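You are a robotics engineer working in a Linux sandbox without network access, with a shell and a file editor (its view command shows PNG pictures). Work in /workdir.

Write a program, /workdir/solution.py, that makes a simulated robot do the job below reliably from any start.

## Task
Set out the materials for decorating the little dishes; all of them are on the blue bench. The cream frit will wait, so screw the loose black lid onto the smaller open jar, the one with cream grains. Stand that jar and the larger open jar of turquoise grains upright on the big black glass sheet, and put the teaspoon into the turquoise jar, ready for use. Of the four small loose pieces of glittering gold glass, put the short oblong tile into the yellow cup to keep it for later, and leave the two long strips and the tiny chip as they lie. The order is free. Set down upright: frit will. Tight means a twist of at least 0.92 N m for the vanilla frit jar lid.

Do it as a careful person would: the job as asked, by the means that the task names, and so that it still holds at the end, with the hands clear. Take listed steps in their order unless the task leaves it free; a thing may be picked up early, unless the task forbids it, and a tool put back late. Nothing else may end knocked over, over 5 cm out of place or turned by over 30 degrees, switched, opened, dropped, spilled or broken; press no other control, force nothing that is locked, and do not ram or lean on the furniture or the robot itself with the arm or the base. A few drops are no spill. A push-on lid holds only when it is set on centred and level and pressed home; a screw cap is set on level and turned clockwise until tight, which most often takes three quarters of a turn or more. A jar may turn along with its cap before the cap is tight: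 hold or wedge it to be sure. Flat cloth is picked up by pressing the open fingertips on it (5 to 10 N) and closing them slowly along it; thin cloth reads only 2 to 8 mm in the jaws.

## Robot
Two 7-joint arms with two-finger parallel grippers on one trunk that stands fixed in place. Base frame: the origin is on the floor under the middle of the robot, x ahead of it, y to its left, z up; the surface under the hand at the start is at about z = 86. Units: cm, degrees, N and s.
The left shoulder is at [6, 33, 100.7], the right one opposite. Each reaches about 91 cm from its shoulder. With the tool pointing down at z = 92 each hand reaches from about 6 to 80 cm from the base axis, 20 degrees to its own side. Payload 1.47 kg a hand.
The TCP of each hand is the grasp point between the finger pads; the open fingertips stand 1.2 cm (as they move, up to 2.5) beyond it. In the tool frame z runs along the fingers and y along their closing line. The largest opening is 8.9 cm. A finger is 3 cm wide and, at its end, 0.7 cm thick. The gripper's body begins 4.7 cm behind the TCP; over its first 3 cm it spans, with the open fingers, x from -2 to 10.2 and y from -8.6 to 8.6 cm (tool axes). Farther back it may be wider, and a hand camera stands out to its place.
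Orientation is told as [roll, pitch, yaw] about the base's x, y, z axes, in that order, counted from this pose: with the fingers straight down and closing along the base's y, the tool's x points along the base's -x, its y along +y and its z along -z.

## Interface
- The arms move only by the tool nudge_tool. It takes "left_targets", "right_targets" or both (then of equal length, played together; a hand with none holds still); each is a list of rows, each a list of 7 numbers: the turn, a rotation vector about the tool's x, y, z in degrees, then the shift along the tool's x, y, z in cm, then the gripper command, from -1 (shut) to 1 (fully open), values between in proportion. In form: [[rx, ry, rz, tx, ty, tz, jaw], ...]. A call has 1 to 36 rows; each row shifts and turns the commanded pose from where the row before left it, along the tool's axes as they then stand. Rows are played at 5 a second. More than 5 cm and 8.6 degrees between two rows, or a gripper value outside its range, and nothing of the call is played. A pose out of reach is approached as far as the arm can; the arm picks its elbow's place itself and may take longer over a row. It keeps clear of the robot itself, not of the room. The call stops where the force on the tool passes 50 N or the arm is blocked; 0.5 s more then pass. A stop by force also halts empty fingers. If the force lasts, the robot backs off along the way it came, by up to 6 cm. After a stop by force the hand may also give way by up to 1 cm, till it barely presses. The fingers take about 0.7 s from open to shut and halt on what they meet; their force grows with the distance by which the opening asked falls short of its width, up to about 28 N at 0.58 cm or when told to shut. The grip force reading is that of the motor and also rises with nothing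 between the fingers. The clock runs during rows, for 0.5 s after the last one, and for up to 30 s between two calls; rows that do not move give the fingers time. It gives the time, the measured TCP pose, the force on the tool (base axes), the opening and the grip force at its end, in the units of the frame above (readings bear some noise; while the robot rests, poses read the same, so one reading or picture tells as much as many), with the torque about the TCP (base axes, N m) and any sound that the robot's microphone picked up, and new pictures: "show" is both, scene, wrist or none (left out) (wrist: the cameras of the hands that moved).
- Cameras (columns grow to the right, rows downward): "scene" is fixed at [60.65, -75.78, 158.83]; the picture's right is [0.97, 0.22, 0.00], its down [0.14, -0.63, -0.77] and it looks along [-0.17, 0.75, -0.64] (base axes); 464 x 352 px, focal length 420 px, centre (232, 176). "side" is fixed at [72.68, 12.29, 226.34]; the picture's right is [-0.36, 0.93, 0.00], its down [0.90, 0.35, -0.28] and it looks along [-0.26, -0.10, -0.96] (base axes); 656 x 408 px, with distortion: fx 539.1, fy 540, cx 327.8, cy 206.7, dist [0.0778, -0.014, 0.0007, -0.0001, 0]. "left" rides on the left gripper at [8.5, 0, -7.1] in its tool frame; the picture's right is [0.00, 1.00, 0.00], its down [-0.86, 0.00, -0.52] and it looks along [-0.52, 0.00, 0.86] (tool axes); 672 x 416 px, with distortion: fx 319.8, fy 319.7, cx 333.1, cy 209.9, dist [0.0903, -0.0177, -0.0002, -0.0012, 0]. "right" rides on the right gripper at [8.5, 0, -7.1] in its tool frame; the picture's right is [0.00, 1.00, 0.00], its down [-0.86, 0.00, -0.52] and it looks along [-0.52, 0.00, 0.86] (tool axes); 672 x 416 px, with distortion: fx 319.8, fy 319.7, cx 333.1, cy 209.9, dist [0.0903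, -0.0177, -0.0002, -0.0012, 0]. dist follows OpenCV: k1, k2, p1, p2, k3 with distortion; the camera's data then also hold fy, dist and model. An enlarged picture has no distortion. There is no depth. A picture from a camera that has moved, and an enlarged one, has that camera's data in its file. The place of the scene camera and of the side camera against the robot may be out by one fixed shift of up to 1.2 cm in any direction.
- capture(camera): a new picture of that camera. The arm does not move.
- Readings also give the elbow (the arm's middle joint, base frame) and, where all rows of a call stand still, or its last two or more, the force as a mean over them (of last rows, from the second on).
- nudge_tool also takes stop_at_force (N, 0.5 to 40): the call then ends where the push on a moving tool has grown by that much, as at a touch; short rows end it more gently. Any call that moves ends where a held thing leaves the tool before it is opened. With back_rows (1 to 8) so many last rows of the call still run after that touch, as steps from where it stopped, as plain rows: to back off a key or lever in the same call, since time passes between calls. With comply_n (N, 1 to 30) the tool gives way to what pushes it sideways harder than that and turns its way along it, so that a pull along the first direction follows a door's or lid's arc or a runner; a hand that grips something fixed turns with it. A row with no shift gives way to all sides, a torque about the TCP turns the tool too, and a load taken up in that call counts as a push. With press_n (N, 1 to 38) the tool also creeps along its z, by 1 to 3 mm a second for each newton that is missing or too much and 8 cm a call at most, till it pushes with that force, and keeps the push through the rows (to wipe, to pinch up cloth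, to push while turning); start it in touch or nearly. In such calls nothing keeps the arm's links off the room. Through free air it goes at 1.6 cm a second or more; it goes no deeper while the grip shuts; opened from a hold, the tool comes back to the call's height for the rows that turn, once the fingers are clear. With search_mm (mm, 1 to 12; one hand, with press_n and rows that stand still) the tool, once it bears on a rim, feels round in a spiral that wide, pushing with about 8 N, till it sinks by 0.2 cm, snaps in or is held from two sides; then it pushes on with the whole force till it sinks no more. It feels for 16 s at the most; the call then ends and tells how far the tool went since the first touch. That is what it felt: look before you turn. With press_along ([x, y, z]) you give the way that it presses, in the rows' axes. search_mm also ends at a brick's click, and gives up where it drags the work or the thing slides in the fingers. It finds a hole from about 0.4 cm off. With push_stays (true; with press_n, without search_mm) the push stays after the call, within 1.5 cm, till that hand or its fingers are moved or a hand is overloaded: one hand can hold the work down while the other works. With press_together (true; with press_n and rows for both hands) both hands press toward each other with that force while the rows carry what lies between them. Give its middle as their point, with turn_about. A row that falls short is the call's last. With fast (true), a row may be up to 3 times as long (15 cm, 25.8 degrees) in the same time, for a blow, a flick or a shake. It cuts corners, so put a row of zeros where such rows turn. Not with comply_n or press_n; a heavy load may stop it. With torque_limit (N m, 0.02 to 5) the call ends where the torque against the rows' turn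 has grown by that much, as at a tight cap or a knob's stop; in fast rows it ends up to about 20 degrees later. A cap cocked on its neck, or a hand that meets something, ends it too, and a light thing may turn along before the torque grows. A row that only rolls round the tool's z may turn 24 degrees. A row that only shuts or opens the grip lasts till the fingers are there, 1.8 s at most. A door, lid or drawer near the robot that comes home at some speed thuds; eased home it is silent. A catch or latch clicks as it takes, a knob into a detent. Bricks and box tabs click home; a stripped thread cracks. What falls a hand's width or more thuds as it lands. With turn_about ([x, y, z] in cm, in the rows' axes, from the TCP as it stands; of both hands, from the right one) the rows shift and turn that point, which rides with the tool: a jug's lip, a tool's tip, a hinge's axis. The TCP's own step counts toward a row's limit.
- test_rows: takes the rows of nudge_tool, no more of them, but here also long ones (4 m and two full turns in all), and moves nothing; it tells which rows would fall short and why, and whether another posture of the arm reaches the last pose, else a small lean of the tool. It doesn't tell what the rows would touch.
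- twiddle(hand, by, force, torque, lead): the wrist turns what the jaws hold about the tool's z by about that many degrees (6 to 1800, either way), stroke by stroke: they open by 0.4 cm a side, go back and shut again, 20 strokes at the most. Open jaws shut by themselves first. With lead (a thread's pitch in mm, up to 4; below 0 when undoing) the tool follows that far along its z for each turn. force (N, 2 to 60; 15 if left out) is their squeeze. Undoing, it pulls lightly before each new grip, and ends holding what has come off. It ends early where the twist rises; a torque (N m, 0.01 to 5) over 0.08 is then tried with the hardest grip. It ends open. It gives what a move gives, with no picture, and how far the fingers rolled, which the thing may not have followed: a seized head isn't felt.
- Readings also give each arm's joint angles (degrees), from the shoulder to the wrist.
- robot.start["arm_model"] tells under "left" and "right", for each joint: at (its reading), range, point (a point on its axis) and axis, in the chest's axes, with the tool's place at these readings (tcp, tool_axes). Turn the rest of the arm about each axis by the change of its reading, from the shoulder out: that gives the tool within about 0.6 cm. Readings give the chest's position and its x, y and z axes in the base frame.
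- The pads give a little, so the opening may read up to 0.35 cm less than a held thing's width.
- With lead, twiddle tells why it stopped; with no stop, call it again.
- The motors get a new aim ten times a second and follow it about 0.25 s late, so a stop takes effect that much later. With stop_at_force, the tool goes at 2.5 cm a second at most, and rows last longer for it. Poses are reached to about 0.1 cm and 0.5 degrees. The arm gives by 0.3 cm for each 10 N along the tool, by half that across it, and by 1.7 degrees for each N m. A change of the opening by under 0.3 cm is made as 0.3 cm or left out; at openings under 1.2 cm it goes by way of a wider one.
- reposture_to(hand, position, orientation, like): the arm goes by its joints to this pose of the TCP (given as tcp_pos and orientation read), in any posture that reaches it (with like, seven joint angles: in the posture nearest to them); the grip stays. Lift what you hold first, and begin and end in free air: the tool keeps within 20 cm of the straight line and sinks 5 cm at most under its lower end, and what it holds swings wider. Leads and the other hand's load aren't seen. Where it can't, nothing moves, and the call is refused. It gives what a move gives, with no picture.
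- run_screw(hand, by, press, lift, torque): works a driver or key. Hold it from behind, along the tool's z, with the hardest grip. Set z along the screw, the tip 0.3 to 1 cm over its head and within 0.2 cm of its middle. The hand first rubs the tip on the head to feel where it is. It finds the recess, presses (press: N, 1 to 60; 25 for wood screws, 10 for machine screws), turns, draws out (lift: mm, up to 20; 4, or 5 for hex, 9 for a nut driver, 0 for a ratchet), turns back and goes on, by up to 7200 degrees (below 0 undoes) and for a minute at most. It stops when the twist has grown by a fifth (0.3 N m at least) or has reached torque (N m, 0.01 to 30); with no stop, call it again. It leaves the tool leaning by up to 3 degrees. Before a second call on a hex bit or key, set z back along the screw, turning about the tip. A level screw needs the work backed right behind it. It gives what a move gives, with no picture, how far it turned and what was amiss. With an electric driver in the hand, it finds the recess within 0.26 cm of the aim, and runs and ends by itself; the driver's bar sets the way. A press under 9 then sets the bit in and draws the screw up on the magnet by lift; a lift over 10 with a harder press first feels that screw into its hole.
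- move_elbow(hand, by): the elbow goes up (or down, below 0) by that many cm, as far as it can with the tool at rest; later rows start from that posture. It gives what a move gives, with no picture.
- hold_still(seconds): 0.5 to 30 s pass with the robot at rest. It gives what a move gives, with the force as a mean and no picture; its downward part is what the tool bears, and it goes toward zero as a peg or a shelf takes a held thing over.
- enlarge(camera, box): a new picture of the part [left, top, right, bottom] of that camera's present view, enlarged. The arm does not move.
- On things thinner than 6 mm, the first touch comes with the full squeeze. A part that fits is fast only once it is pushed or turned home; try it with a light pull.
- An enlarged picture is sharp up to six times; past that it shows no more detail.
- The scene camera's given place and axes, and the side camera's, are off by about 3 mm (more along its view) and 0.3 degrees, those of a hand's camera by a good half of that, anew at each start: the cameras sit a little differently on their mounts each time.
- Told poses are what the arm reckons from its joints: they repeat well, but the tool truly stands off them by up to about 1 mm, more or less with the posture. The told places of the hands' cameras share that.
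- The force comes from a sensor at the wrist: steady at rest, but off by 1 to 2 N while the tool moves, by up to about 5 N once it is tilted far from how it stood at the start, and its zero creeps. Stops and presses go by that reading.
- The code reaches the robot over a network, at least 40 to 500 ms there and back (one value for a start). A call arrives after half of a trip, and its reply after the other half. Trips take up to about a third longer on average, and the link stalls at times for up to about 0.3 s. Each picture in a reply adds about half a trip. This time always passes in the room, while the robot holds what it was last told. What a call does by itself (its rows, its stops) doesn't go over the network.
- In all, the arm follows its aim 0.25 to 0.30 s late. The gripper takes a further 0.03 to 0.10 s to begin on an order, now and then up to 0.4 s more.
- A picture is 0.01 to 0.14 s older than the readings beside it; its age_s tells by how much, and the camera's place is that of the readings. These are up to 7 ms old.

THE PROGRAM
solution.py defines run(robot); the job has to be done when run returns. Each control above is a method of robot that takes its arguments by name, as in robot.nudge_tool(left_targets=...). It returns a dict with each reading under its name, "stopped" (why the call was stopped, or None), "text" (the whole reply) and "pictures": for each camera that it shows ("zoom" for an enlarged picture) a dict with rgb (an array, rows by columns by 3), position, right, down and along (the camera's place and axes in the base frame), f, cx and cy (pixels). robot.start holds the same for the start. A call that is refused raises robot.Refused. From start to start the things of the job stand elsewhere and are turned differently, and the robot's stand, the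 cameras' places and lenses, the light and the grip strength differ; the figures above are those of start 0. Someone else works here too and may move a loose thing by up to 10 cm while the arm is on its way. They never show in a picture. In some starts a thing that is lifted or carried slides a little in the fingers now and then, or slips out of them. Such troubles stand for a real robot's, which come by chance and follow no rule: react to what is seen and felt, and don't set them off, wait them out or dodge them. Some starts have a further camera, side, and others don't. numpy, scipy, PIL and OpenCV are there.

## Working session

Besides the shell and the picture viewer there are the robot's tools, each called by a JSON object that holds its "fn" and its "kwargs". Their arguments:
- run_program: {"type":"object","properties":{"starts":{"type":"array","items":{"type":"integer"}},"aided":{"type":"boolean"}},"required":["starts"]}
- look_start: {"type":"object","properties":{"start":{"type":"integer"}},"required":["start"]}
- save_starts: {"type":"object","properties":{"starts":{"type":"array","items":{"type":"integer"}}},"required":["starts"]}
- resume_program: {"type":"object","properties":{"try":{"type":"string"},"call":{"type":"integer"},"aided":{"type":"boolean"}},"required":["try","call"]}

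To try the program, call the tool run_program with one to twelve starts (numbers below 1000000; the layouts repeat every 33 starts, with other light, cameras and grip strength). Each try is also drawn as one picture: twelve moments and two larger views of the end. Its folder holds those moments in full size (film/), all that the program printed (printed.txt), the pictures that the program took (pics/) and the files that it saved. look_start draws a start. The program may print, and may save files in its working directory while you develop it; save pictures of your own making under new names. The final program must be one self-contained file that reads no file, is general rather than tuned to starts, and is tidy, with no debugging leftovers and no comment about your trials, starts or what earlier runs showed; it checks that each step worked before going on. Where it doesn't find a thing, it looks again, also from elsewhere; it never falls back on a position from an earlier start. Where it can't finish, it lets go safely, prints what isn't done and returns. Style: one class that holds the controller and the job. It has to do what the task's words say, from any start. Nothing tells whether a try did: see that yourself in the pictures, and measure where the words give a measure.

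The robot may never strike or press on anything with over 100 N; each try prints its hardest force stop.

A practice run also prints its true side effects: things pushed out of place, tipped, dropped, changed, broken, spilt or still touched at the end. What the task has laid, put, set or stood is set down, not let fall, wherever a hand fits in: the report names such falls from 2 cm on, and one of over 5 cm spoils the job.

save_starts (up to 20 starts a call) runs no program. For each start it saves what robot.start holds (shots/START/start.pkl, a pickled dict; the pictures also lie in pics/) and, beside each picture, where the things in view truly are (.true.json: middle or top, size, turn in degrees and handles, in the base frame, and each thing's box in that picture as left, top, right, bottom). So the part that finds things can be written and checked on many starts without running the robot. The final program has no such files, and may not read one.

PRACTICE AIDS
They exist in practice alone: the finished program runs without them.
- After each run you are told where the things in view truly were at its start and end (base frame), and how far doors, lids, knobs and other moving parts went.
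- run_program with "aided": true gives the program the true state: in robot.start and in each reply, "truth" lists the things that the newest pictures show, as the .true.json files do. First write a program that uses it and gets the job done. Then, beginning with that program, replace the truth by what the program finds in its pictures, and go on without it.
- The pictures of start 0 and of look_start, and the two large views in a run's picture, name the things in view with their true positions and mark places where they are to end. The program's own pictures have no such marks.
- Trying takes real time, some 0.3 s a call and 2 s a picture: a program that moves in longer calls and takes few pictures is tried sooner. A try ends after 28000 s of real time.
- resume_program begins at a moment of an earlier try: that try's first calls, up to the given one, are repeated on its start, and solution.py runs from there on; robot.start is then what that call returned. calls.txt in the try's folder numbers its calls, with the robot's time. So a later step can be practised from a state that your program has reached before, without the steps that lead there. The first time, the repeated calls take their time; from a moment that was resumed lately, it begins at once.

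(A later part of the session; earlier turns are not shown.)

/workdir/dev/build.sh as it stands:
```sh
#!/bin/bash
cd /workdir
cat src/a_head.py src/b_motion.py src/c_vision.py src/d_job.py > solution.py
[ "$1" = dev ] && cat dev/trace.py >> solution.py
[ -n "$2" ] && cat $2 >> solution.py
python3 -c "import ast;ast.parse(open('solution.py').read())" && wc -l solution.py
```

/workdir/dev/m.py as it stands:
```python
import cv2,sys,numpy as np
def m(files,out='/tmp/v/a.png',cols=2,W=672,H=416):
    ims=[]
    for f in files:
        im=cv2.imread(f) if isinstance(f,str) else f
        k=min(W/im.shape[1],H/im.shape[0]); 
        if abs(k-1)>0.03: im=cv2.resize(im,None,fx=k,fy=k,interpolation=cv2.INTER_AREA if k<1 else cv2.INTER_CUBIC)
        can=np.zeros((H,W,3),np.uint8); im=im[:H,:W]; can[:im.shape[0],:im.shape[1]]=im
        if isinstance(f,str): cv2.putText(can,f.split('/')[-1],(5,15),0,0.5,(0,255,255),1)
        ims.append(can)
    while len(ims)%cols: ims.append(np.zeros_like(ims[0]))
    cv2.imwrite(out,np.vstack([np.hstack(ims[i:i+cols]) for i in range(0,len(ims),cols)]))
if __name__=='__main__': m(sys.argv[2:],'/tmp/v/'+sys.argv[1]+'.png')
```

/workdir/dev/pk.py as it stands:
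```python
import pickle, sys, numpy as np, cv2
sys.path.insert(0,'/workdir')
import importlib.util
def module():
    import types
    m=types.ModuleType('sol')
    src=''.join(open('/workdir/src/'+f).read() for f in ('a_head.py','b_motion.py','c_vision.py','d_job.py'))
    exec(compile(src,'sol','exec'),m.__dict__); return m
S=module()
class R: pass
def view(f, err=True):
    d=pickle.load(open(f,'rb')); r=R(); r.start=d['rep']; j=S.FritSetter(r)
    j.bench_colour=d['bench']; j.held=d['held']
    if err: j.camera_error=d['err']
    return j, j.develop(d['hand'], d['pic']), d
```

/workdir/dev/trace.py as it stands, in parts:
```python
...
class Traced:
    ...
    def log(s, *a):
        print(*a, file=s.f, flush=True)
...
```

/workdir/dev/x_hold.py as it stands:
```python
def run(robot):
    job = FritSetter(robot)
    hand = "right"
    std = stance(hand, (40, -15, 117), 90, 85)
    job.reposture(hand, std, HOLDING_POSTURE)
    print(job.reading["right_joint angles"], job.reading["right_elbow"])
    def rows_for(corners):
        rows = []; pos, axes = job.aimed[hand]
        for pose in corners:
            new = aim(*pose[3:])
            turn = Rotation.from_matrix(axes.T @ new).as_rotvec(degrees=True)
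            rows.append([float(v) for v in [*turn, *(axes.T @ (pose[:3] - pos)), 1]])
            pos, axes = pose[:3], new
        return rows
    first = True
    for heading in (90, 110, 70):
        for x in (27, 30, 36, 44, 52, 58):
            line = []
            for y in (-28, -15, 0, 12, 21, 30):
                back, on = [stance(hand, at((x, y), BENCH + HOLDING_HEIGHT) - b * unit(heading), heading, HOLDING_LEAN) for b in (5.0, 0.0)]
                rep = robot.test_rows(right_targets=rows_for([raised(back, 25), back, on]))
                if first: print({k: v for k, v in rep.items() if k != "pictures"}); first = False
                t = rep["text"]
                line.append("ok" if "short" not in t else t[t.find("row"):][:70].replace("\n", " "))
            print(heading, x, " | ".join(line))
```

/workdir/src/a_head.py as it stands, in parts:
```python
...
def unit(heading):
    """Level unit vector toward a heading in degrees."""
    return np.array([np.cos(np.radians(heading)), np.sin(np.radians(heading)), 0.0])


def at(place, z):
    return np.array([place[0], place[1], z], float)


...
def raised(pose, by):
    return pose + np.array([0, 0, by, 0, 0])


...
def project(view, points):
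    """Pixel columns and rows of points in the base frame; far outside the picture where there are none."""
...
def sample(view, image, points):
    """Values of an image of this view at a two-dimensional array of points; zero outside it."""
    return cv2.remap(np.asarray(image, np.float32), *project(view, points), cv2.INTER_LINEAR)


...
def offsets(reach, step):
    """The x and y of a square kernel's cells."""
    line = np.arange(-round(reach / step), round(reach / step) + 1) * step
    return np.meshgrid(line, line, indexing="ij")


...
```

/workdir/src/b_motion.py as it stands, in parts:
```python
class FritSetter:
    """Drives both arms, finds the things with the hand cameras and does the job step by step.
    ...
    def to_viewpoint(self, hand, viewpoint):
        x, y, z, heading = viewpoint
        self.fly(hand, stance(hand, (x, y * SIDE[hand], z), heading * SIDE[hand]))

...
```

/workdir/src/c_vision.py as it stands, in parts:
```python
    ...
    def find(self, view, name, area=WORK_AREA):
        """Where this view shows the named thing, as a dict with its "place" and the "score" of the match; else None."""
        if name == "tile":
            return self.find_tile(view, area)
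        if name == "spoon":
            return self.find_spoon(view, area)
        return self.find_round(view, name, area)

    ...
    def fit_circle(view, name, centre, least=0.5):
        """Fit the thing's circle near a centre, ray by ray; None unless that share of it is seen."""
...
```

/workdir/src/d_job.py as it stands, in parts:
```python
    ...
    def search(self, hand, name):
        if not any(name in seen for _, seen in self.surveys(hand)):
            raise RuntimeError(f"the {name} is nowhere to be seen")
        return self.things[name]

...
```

{"fn": "resume_program", "kwargs": {"try": "015_start7", "call": 161, "aided": true}}

```text
start 7: the program ran to its end; ended at 449 s after 109 calls; force stops 0; side effects: none; picture: runs/016_start7/film.png
truly, at the start (base frame, cm): dichroic glass tile middle [66.3, 18.7, 86.4], turned -123.0 degrees; frit cup middle [59.7, 28.9, 88.8], turned -63.0 degrees; vanilla frit jar middle [29.3, 20.6, 90.5], turned -132.0 degrees; big black glass sheet middle [66.4, 4.3, 86.1], turned -90.0 degrees; turquoise frit jar middle [44.2, -20.6, 91.5], turned 66.0 degrees; teaspoon middle [29.5, -9.1, 86.7], turned 129.0 degrees; vanilla frit jar lid middle [41.0, 19.0, 86.8], turned -90.0 degrees; white glass square middle [58.5, -28.5, 86.1], turned -88.0 degrees
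truly, at the end (base frame, cm): dichroic glass tile middle [59.8, 28.6, 86.5], turned -124.0 degrees; frit cup middle [59.8, 29.0, 88.8], turned -64.0 degrees; vanilla frit jar middle [29.3, 20.4, 90.5], turned 121.0 degrees; big black glass sheet middle [66.4, 4.3, 86.1], turned -90.0 degrees; turquoise frit jar middle [58.8, -9.9, 91.8], turned 65.0 degrees; teaspoon middle [60.0, -11.3, 94.6], turned 139.0 degrees; white glass square middle [58.5, -28.5, 86.1], turned -88.0 degrees; vanilla frit jar lid middle [29.3, 20.4, 94.7], turned 1.0 degrees; clear glass square middle [58.5, -40.5, 86.1], turned -93.0 degrees; clear glass strip middle [65.0, 64.5, 86.9], turned -87.0 degrees
 0, 'foot_top_z': [93.9, 95.5]}, {'name': 'clear glass square', 'centre': [58.5, -40.5, 86.1], 'size': [10.0, 10.0, 0.3], 'yaw': -93.0, 'tilt': 0, 'foot_top_z': [86.0, 86.3]}, {'name': 'clear glass strip', 'centre': [65.0, 64.5, 86.9], 'size': [20.1, 10.0, 0.3], 'yaw': -87.0, 'tilt': 0, 'foot_top_z': [86.8, 87.1]}]}
90 27 ok | ok | ok | ok | row 1, 2, 3 (row 1: the arm would meet the other arm; short by 2.5 cm  | row 1, 2, 3 (row 1: the arm would meet the other arm; short by 12.3 cm
90 30 ok | ok | ok | ok | row 1, 2, 3 (row 1: the arm would meet the other arm; short by 2.8 cm  | row 1, 2, 3 (row 1: the arm would meet the other arm; short by 11.9 cm
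90 36 ok | ok | ok | ok | row 1, 2 (row 1: the arm would meet the other arm; short by 1.4 cm and | row 1, 2, 3 (row 1: the arm would meet the other arm; short by 9.8 cm 
90 44 ok | ok | ok | ok | ok | ok
90 52 ok | ok | ok | ok | ok | ok
90 58 ok | ok | ok | ok | ok | ok
110 27 ok | ok | ok | ok | row 1, 2, 3 (row 1: the arm would meet the other arm; short by 1.3 cm  | row 1, 2, 3 (row 1: the arm would meet the other arm; short by 11.2 cm
110 30 ok | ok | ok | ok | row 1, 2, 3 (row 1: the arm would meet the other arm; short by 1.4 cm  | row 1, 2, 3 (row 1: the arm would meet the other arm; short by 10.7 cm
110 36 ok | ok | ok | ok | ok | row 1, 2 (row 1: the arm would meet the other arm; short by 7.0 cm and
110 44 ok | ok | ok | ok | ok | ok
110 52 ok | ok | ok | ok | ok | ok
110 58 ok | ok | ok | ok | ok | row 1, 3 (row 1: the arm is stretched; short by 1.3 cm and 1.0 degrees
70 27 ok | row 2, 3 (row 2: the arm would meet the robot's body; short by 17.2 cm | row 2 (row 2: the arm would meet the robot's body; short by 13.7 cm an | ok | row 1, 2, 3 (row 1: the arm would meet the other arm; short by 4.5 cm  | row 1, 2, 3 (row 1: the arm would meet the other arm; short by 14.0 cm
70 30 ok | row 2, 3 (row 2: the arm would meet the robot's body; short by 14.8 cm | row 2 (row 2: the arm would meet the robot's body; short by 7.5 cm and | ok | row 1, 2, 3 (row 1: the arm would meet the other arm; short by 4.6 cm  | row 1, 2, 3 (row 1: the arm would meet the other arm; short by 13.6 cm
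70 36 ok | ok | ok | ok | row 1, 2 (row 1: the arm would meet the other arm; short by 3.7 cm and | row 1, 2, 3 (row 1: the arm would meet the other arm; short by 11.9 cm
70 44 ok | ok | ok | ok | ok | row 1, 2 (row 1: the arm would meet the other arm; short by 5.2 cm and
70 52 ok | ok | ok | ok | ok | ok
70 58 ok | ok | ok | ok | ok | ok
```

```bash
cd /workdir && python3 dev/m.py a start0/pics/000_side.png runs/015_start7/pics/000_scene.png runs/015_start9/film/$(ls runs/015_start9/film | sed -n 9p) runs/015_start9/film/$(ls runs/015_start9/film | sed -n 10p); ls runs/015_start9/film
```

```text
00_0s.png
01_32s.png
02_59s.png
03_91s.png
04_120s.png
05_155s.png
06_191s.png
07_244s.png
08_307s.png
09_392s.png
10_493s.png
11_587s.png
```

View /tmp/v/a.png

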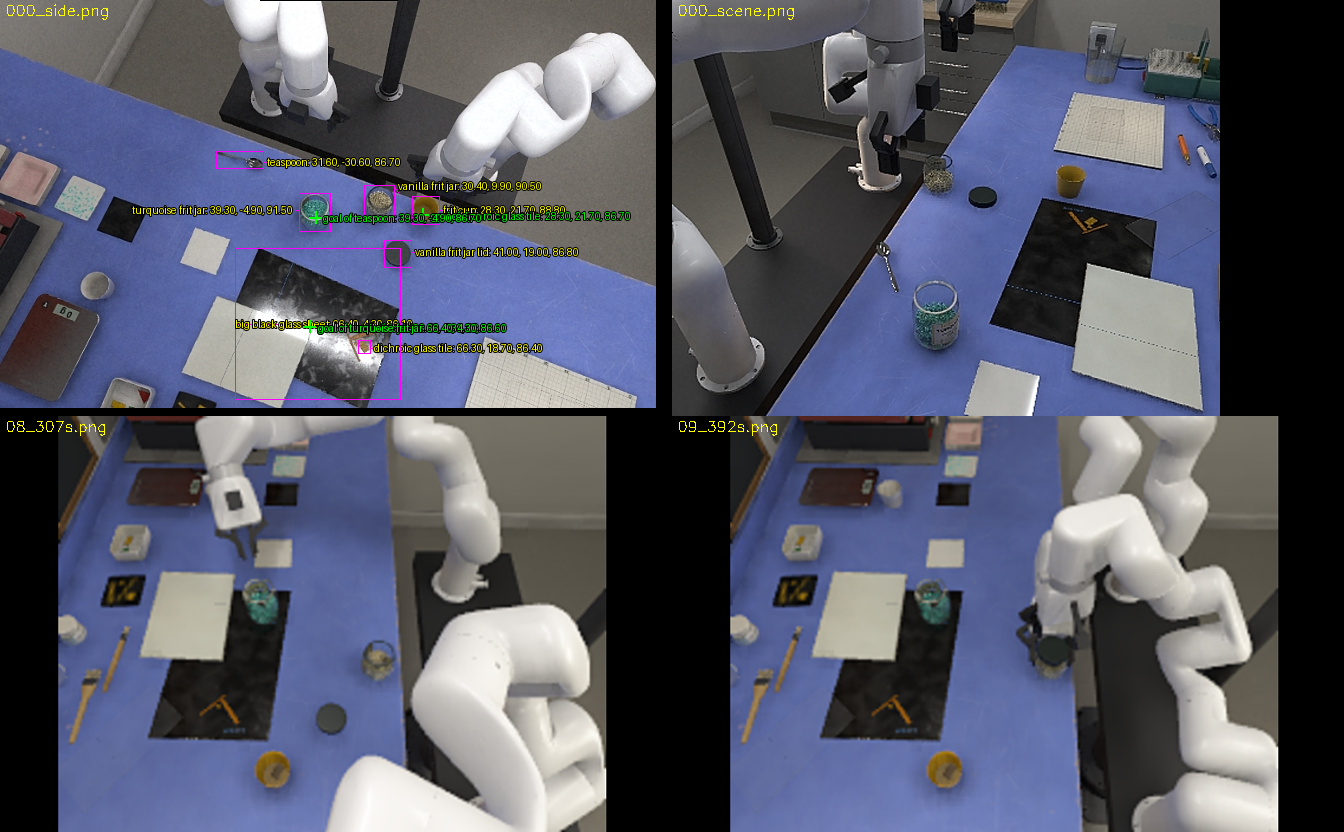

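```bash
cd /workdir && python3 - <<'E'
s=open('dev/x_hold.py').read()
s=s.replace('    std = stance','    job.to_viewpoint("left", (36, 62, 120, 135)); print(job.reading["left_joint angles"], job.reading["left_elbow"])\n    std = stance')
s=s.replace('raised(back, 25)','raised(back, 19)').replace('(40, -15, 117)','(40, -15, 114)').replace('if first: print({k: v for k, v in rep.items() if k != "pictures"}); first = False','pass')
s=s.replace('t[t.find("row"):][:70]','t[t.find("(row"):][:50]')
open('dev/x_hold.py','w').write(s)
E
dev/build.sh dev dev/x_hold.py
```

```text
1095 solution.py
```

{"fn": "resume_program", "kwargs": {"try": "015_start7", "call": 161}}

```text
start 7: the program ran to its end; ended at 450 s after 110 calls; force stops 0; side effects: none; picture: runs/017_start7/film.png
truly, at the start (base frame, cm): dichroic glass tile middle [66.3, 18.7, 86.4], turned -123.0 degrees; frit cup middle [59.7, 28.9, 88.8], turned -63.0 degrees; vanilla frit jar middle [29.3, 20.6, 90.5], turned -132.0 degrees; big black glass sheet middle [66.4, 4.3, 86.1], turned -90.0 degrees; turquoise frit jar middle [44.2, -20.6, 91.5], turned 66.0 degrees; teaspoon middle [29.5, -9.1, 86.7], turned 129.0 degrees; vanilla frit jar lid middle [41.0, 19.0, 86.8], turned -90.0 degrees; white glass square middle [58.5, -28.5, 86.1], turned -88.0 degrees
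truly, at the end (base frame, cm): dichroic glass tile middle [59.8, 28.6, 86.5], turned -124.0 degrees; frit cup middle [59.8, 29.0, 88.8], turned -64.0 degrees; vanilla frit jar middle [29.3, 20.4, 90.5], turned 121.0 degrees; big black glass sheet middle [66.4, 4.3, 86.1], turned -90.0 degrees; turquoise frit jar middle [58.8, -9.9, 91.8], turned 65.0 degrees; teaspoon middle [60.0, -11.3, 94.6], turned 139.0 degrees; white glass square middle [58.5, -28.5, 86.1], turned -88.0 degrees; vanilla frit jar lid middle [29.3, 20.4, 94.7], turned 1.0 degrees; clear glass square middle [58.5, -40.5, 86.1], turned -93.0 degrees; clear glass strip middle [65.0, 64.5, 86.9], turned -87.0 degrees
[25.8, 46.0, -122.1, 80.7, 44.1, 119.6, 53.8] [25.2, 28.7, 123.11]
[20.0, -24.1, -27.6, 140.7, 73.6, 87.2, -118.5] [-0.41, -37.89, 129.29]
90 27 ok | ok | ok | ok | ok | (row 1: the arm would meet the other arm; short by
90 30 ok | ok | ok | ok | ok | (row 1: the arm would meet the other arm; short by
90 36 ok | ok | ok | ok | ok | ok
90 44 ok | ok | ok | ok | ok | ok
90 52 ok | ok | ok | ok | ok | ok
90 58 ok | ok | ok | ok | ok | ok
110 27 ok | ok | ok | ok | ok | (row 1: the arm would meet the other arm; short by
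110 30 ok | ok | ok | ok | ok | (row 1: the arm would meet the other arm; short by
110 36 ok | ok | ok | ok | ok | ok
110 44 ok | ok | ok | ok | ok | ok
110 52 ok | ok | ok | ok | ok | ok
110 58 ok | ok | ok | ok | ok | (row 3: the arm is stretched; short by 1.3 cm and 
70 27 ok | (row 2: the arm would meet the robot's body; short | (row 2: the arm would meet the robot's body; short | ok | (row 2: joint 5 at its end (1 is at the shoulder); | (row 1: the arm would meet the other arm; short by
70 30 ok | (row 2: the arm would meet the robot's body; short | ok | ok | ok | (row 1: the arm would meet the other arm; short by
70 36 ok | ok | ok | ok | ok | ok
70 44 ok | ok | ok | ok | ok | ok
70 52 ok | ok | ok | ok | ok | ok
70 58 ok | ok | ok | ok | ok | ok
```

```bash
cd /workdir && cat > /tmp/t3.py <<'E'
import sys,glob,re; sys.path.insert(0,'/workdir/dev')
from pk import *; from m import m
ims=[]
for d in sorted(glob.glob('/workdir/runs/015_*')):
    L=[l for l in open(d+'/log.txt') if 'put_spoon>locate>sight capture' in l and re.search(r'spn\[[^\]]*\]/-?\d+/7\d',l)]
    if not L: continue
    n=int(L[0].split()[0]); j,v,dd=view(f'{d}/v{n:03d}_right.pkl')
    c=np.array(eval(re.search(r'tur\[([^\]]*)\]',L[0]).group(1)))
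    u,w=S.project(v,S.at(c,95)[None]); u,w=int(u[0]),int(w[0])
    im=np.pad(dd['pic']['rgb'],((120,120),(120,120),(0,0)))[w:w+240,u:u+240,::-1].copy()
    ims.append(im); print(d[-8:],n)
m(ims,cols=4,W=336,H=336)
E
python3 /tmp/t3.py
```

```text
5_start0 63
_start16 152
_start27 69
5_start3 140
_start31 63
5_start4 69
5_start5 100
5_start6 84
5_start7 136
5_start8 128
5_start9 138
```

View /tmp/v/a.png

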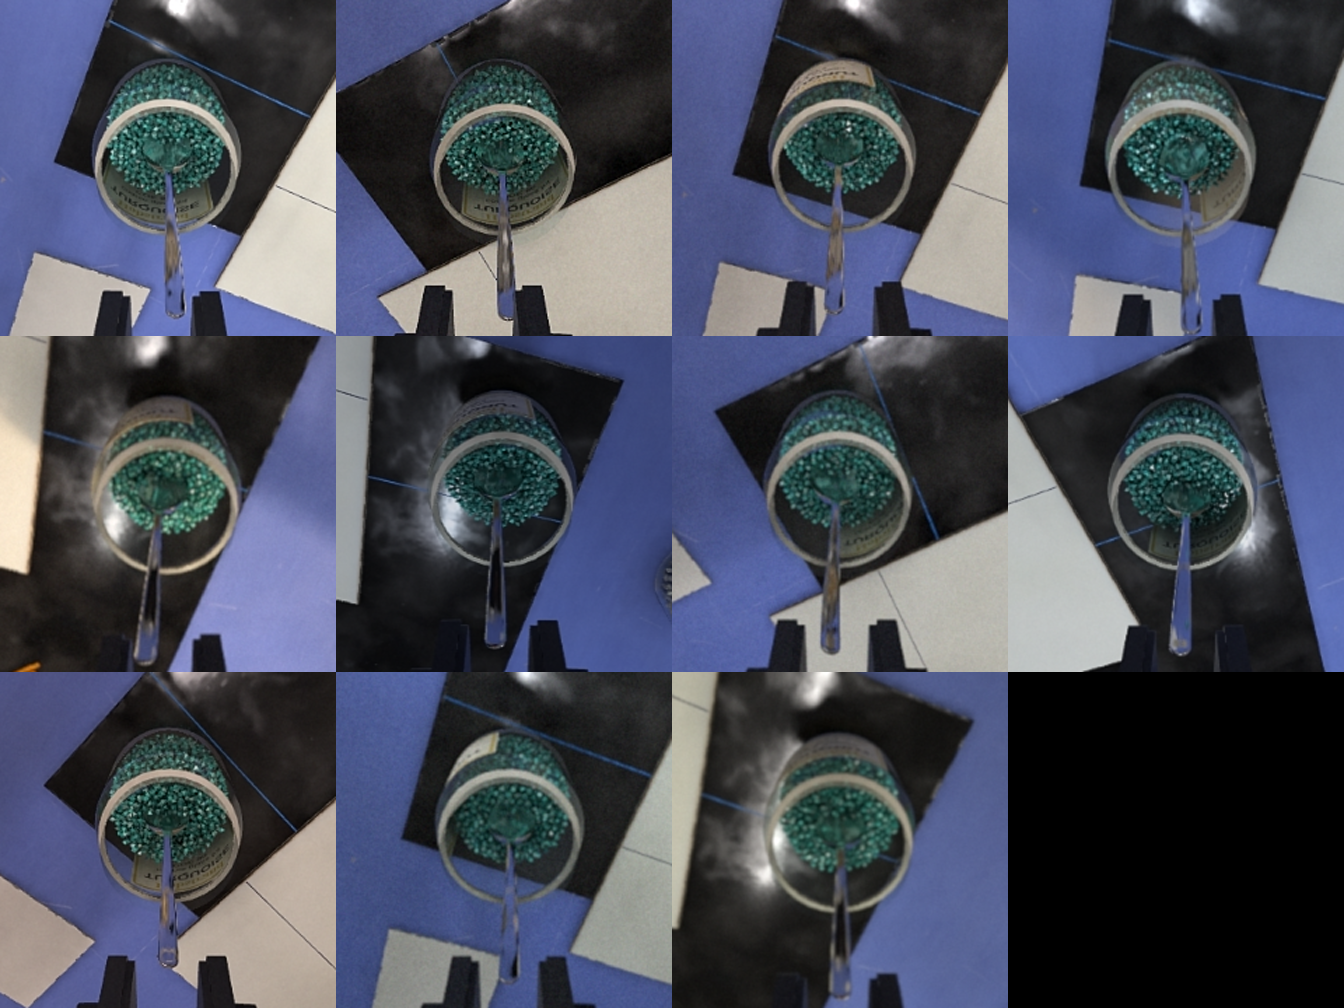

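```bash
cd /workdir && cat > /tmp/t3.py <<'E'
import sys,glob,re; sys.path.insert(0,'/workdir/dev')
from pk import *; from m import m
from scipy.ndimage import median_filter
for d in sorted(glob.glob('/workdir/runs/015_*')):
    LL=list(open(d+'/log.txt'))
    L=[l for l in LL if 'put_spoon>locate>sight capture' in l and re.search(r'spn\[[^\]]*\]/-?\d+/7\d',l)][:1]+[l for l in LL if 'stand_turquoise>locate>sight capture' in l][:1]+[l for l in LL if "take_round>locate>sight capture {'camera': 'right'}" in l][:2]
    out=[]
    for l in L:
        n=int(l.split()[0]); j,v,dd=view(f'{d}/v{n:03d}_right.pkl')
        c=np.array(eval(re.search(r'tur\[([^\]]*)\]',l).group(1)))
        f=S.FritSetter.fit_circle(v,'turquoise',S.at(c,c[2]-5.5+9.25))
        if not f: out.append('none'); continue
        rays=np.array([S.unit(a) for a in np.arange(0,360,1.5)])
        pts=S.at(f['place'],c[2]-5.5+9.25)+rays[:,None]*(3.41+f['grown']+np.linspace(-.12,.12,5))[None,:,None]
        col=S.sample(v,v['colour'],pts); free=S.sample(v,v['free'],pts).min(1)>.99
        ring=np.log(col[...,0].max(1)+.01)
        dev=(median_filter(ring,31,mode='wrap')-ring)*free
        # grains
        x,y=S.offsets(2.4,0.08); g=np.log(S.sample(v,v['colour'],S.at(f['place'],c[2]-5.5+4)+np.dstack([x,y,0*x]))[...,1]+.05)
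        hp=abs(g-cv2.GaussianBlur(g,(0,0),2.5)); loc=cv2.GaussianBlur(hp,(0,0),5); mm=np.hypot(x,y)<1.8
        out.append('%.2f/%.2f'%(dev.max(), loc[mm].min()/np.percentile(loc[mm],85)))
    print(d[-8:],*out)
E
python3 /tmp/t3.py
```

```text
5_start0 0.13/0.49 0.20/0.68 0.14/0.65 0.18/0.59
_start12 0.12/0.64 0.14/0.57 0.19/0.61
_start16 0.50/0.40 0.17/0.61 0.21/0.68 0.23/0.66
_start27 0.12/0.31 0.17/0.66 0.20/0.68 0.16/0.59
5_start3 0.32/0.45 0.17/0.45 0.20/0.63 0.26/0.37
_start31 1.05/0.39 0.16/0.56 0.21/0.72 0.22/0.62
5_start4 1.95/0.44 0.13/0.59 0.20/0.62 0.20/0.50
5_start5 0.39/0.47 0.17/0.64 0.14/0.77 0.15/0.59
5_start6 0.56/0.33 0.15/0.62 0.21/0.68 0.24/0.56
5_start7 0.24/0.48 0.20/0.58 0.20/0.67 0.24/0.47
5_start8 0.12/0.50 0.10/0.65 0.18/0.72 0.19/0.57
5_start9 1.62/0.53 0.17/0.60 0.18/0.61 0.19/0.66
```

```bash
cd /workdir && python3 - <<'E'
s=open('/tmp/t3.py').read()
a=s.index("        rays="); b=s.index("    print(d[-8:]")
s=s[:a]+'''        foot=c[2]-5.5
        ang=np.arange(0,360,1.0); rays=np.array([S.unit(a) for a in ang])
        t=np.linspace(0,1,40); r=1.2+t*2.6; z=foot+7.0+t*7.5
        pts=S.at(f['place'],0)+rays[:,None]*r[None,:,None]+z[None,:,None]*S.UP
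        side=np.array([S.unit(a+90) for a in ang])[:,None]
        L=np.log(v['colour']+.1)
        g=lambda o: S.sample(v,L,pts+o*side)
        e=lambda o: np.minimum(np.linalg.norm(g(o+.1)-g(o-.1),axis=2),0.3)
        half=np.linspace(.22,.42,40)[None,:,None]
        best=0
        for off in np.arange(-.6,.61,.1):
            sc=np.minimum(e(off+half),e(off-half)).mean(1)
            best=max(best,sc.max())
        out.append('%.2f'%best)
'''+s[b:]
open('/tmp/t4.py','w').write(s)
E
python3 /tmp/t4.py
```

```text
5_start0 0.27 0.27 0.28 0.28
_start12 0.28 0.27 0.29
_start16 0.28 0.28 0.27 0.28
_start27 0.27 0.27 0.29 0.27
5_start3 0.27 0.28 0.28 0.28
_start31 0.29 0.27 0.27 0.27
5_start4 0.28 0.29 0.27 0.29
5_start5 0.25 0.26 0.28 0.28
5_start6 0.29 0.27 0.27 0.28
5_start7 0.29 0.27 0.28 0.29
5_start8 0.23 0.27 0.28 0.28
5_start9 0.27 0.26 0.27 0.27
```

```bash
cd /workdir && python3 - <<'E'
s=open('/tmp/t3.py').read()
a=s.index("        rays="); b=s.index("    print(d[-8:]")
s=s[:a]+'''        rays=np.array([S.unit(a) for a in np.arange(0,360,1.5)])
        pts=S.at(f['place'],c[2]-5.5+9.25)+rays[:,None]*(3.41+f['grown']+np.linspace(-.35,.35,29))[None,:,None]
        col=S.sample(v,v['colour'],pts); free=S.sample(v,v['free'],pts).min(1)>.99
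        line=col[...,0]-0.35*col[...,2]
        resp=(line[:,9:20].max(1)-np.maximum(line[:,:4].mean(1),line[:,-4:].mean(1))*0-np.minimum(line[:,:4].mean(1),line[:,-4:].mean(1)))
        ratio=resp/np.maximum(median_filter(resp,41,mode='wrap'),.05)
        ratio=S.gaussian_filter1d(ratio,1,mode='wrap')
        out.append('%.2f'%ratio[free].min())
'''+s[b:]
open('/tmp/t4.py','w').write(s)
E
python3 /tmp/t4.py
```

```text
5_start0 0.35 0.02 0.70 0.57
_start12 0.44 0.64 0.46
_start16 0.18 0.33 0.53 0.47
_start27 0.04 0.56 0.62 0.59
5_start3 0.43 0.48 0.26 0.23
_start31 0.09 0.47 0.56 0.59
5_start4 -6.35 0.70 0.55 0.60
5_start5 0.14 0.50 0.58 0.61
5_start6 0.16 0.75 0.45 0.52
5_start7 0.08 0.38 0.56 0.33
5_start8 0.02 0.54 0.55 0.56
5_start9 -0.80 0.61 0.57 0.46
```

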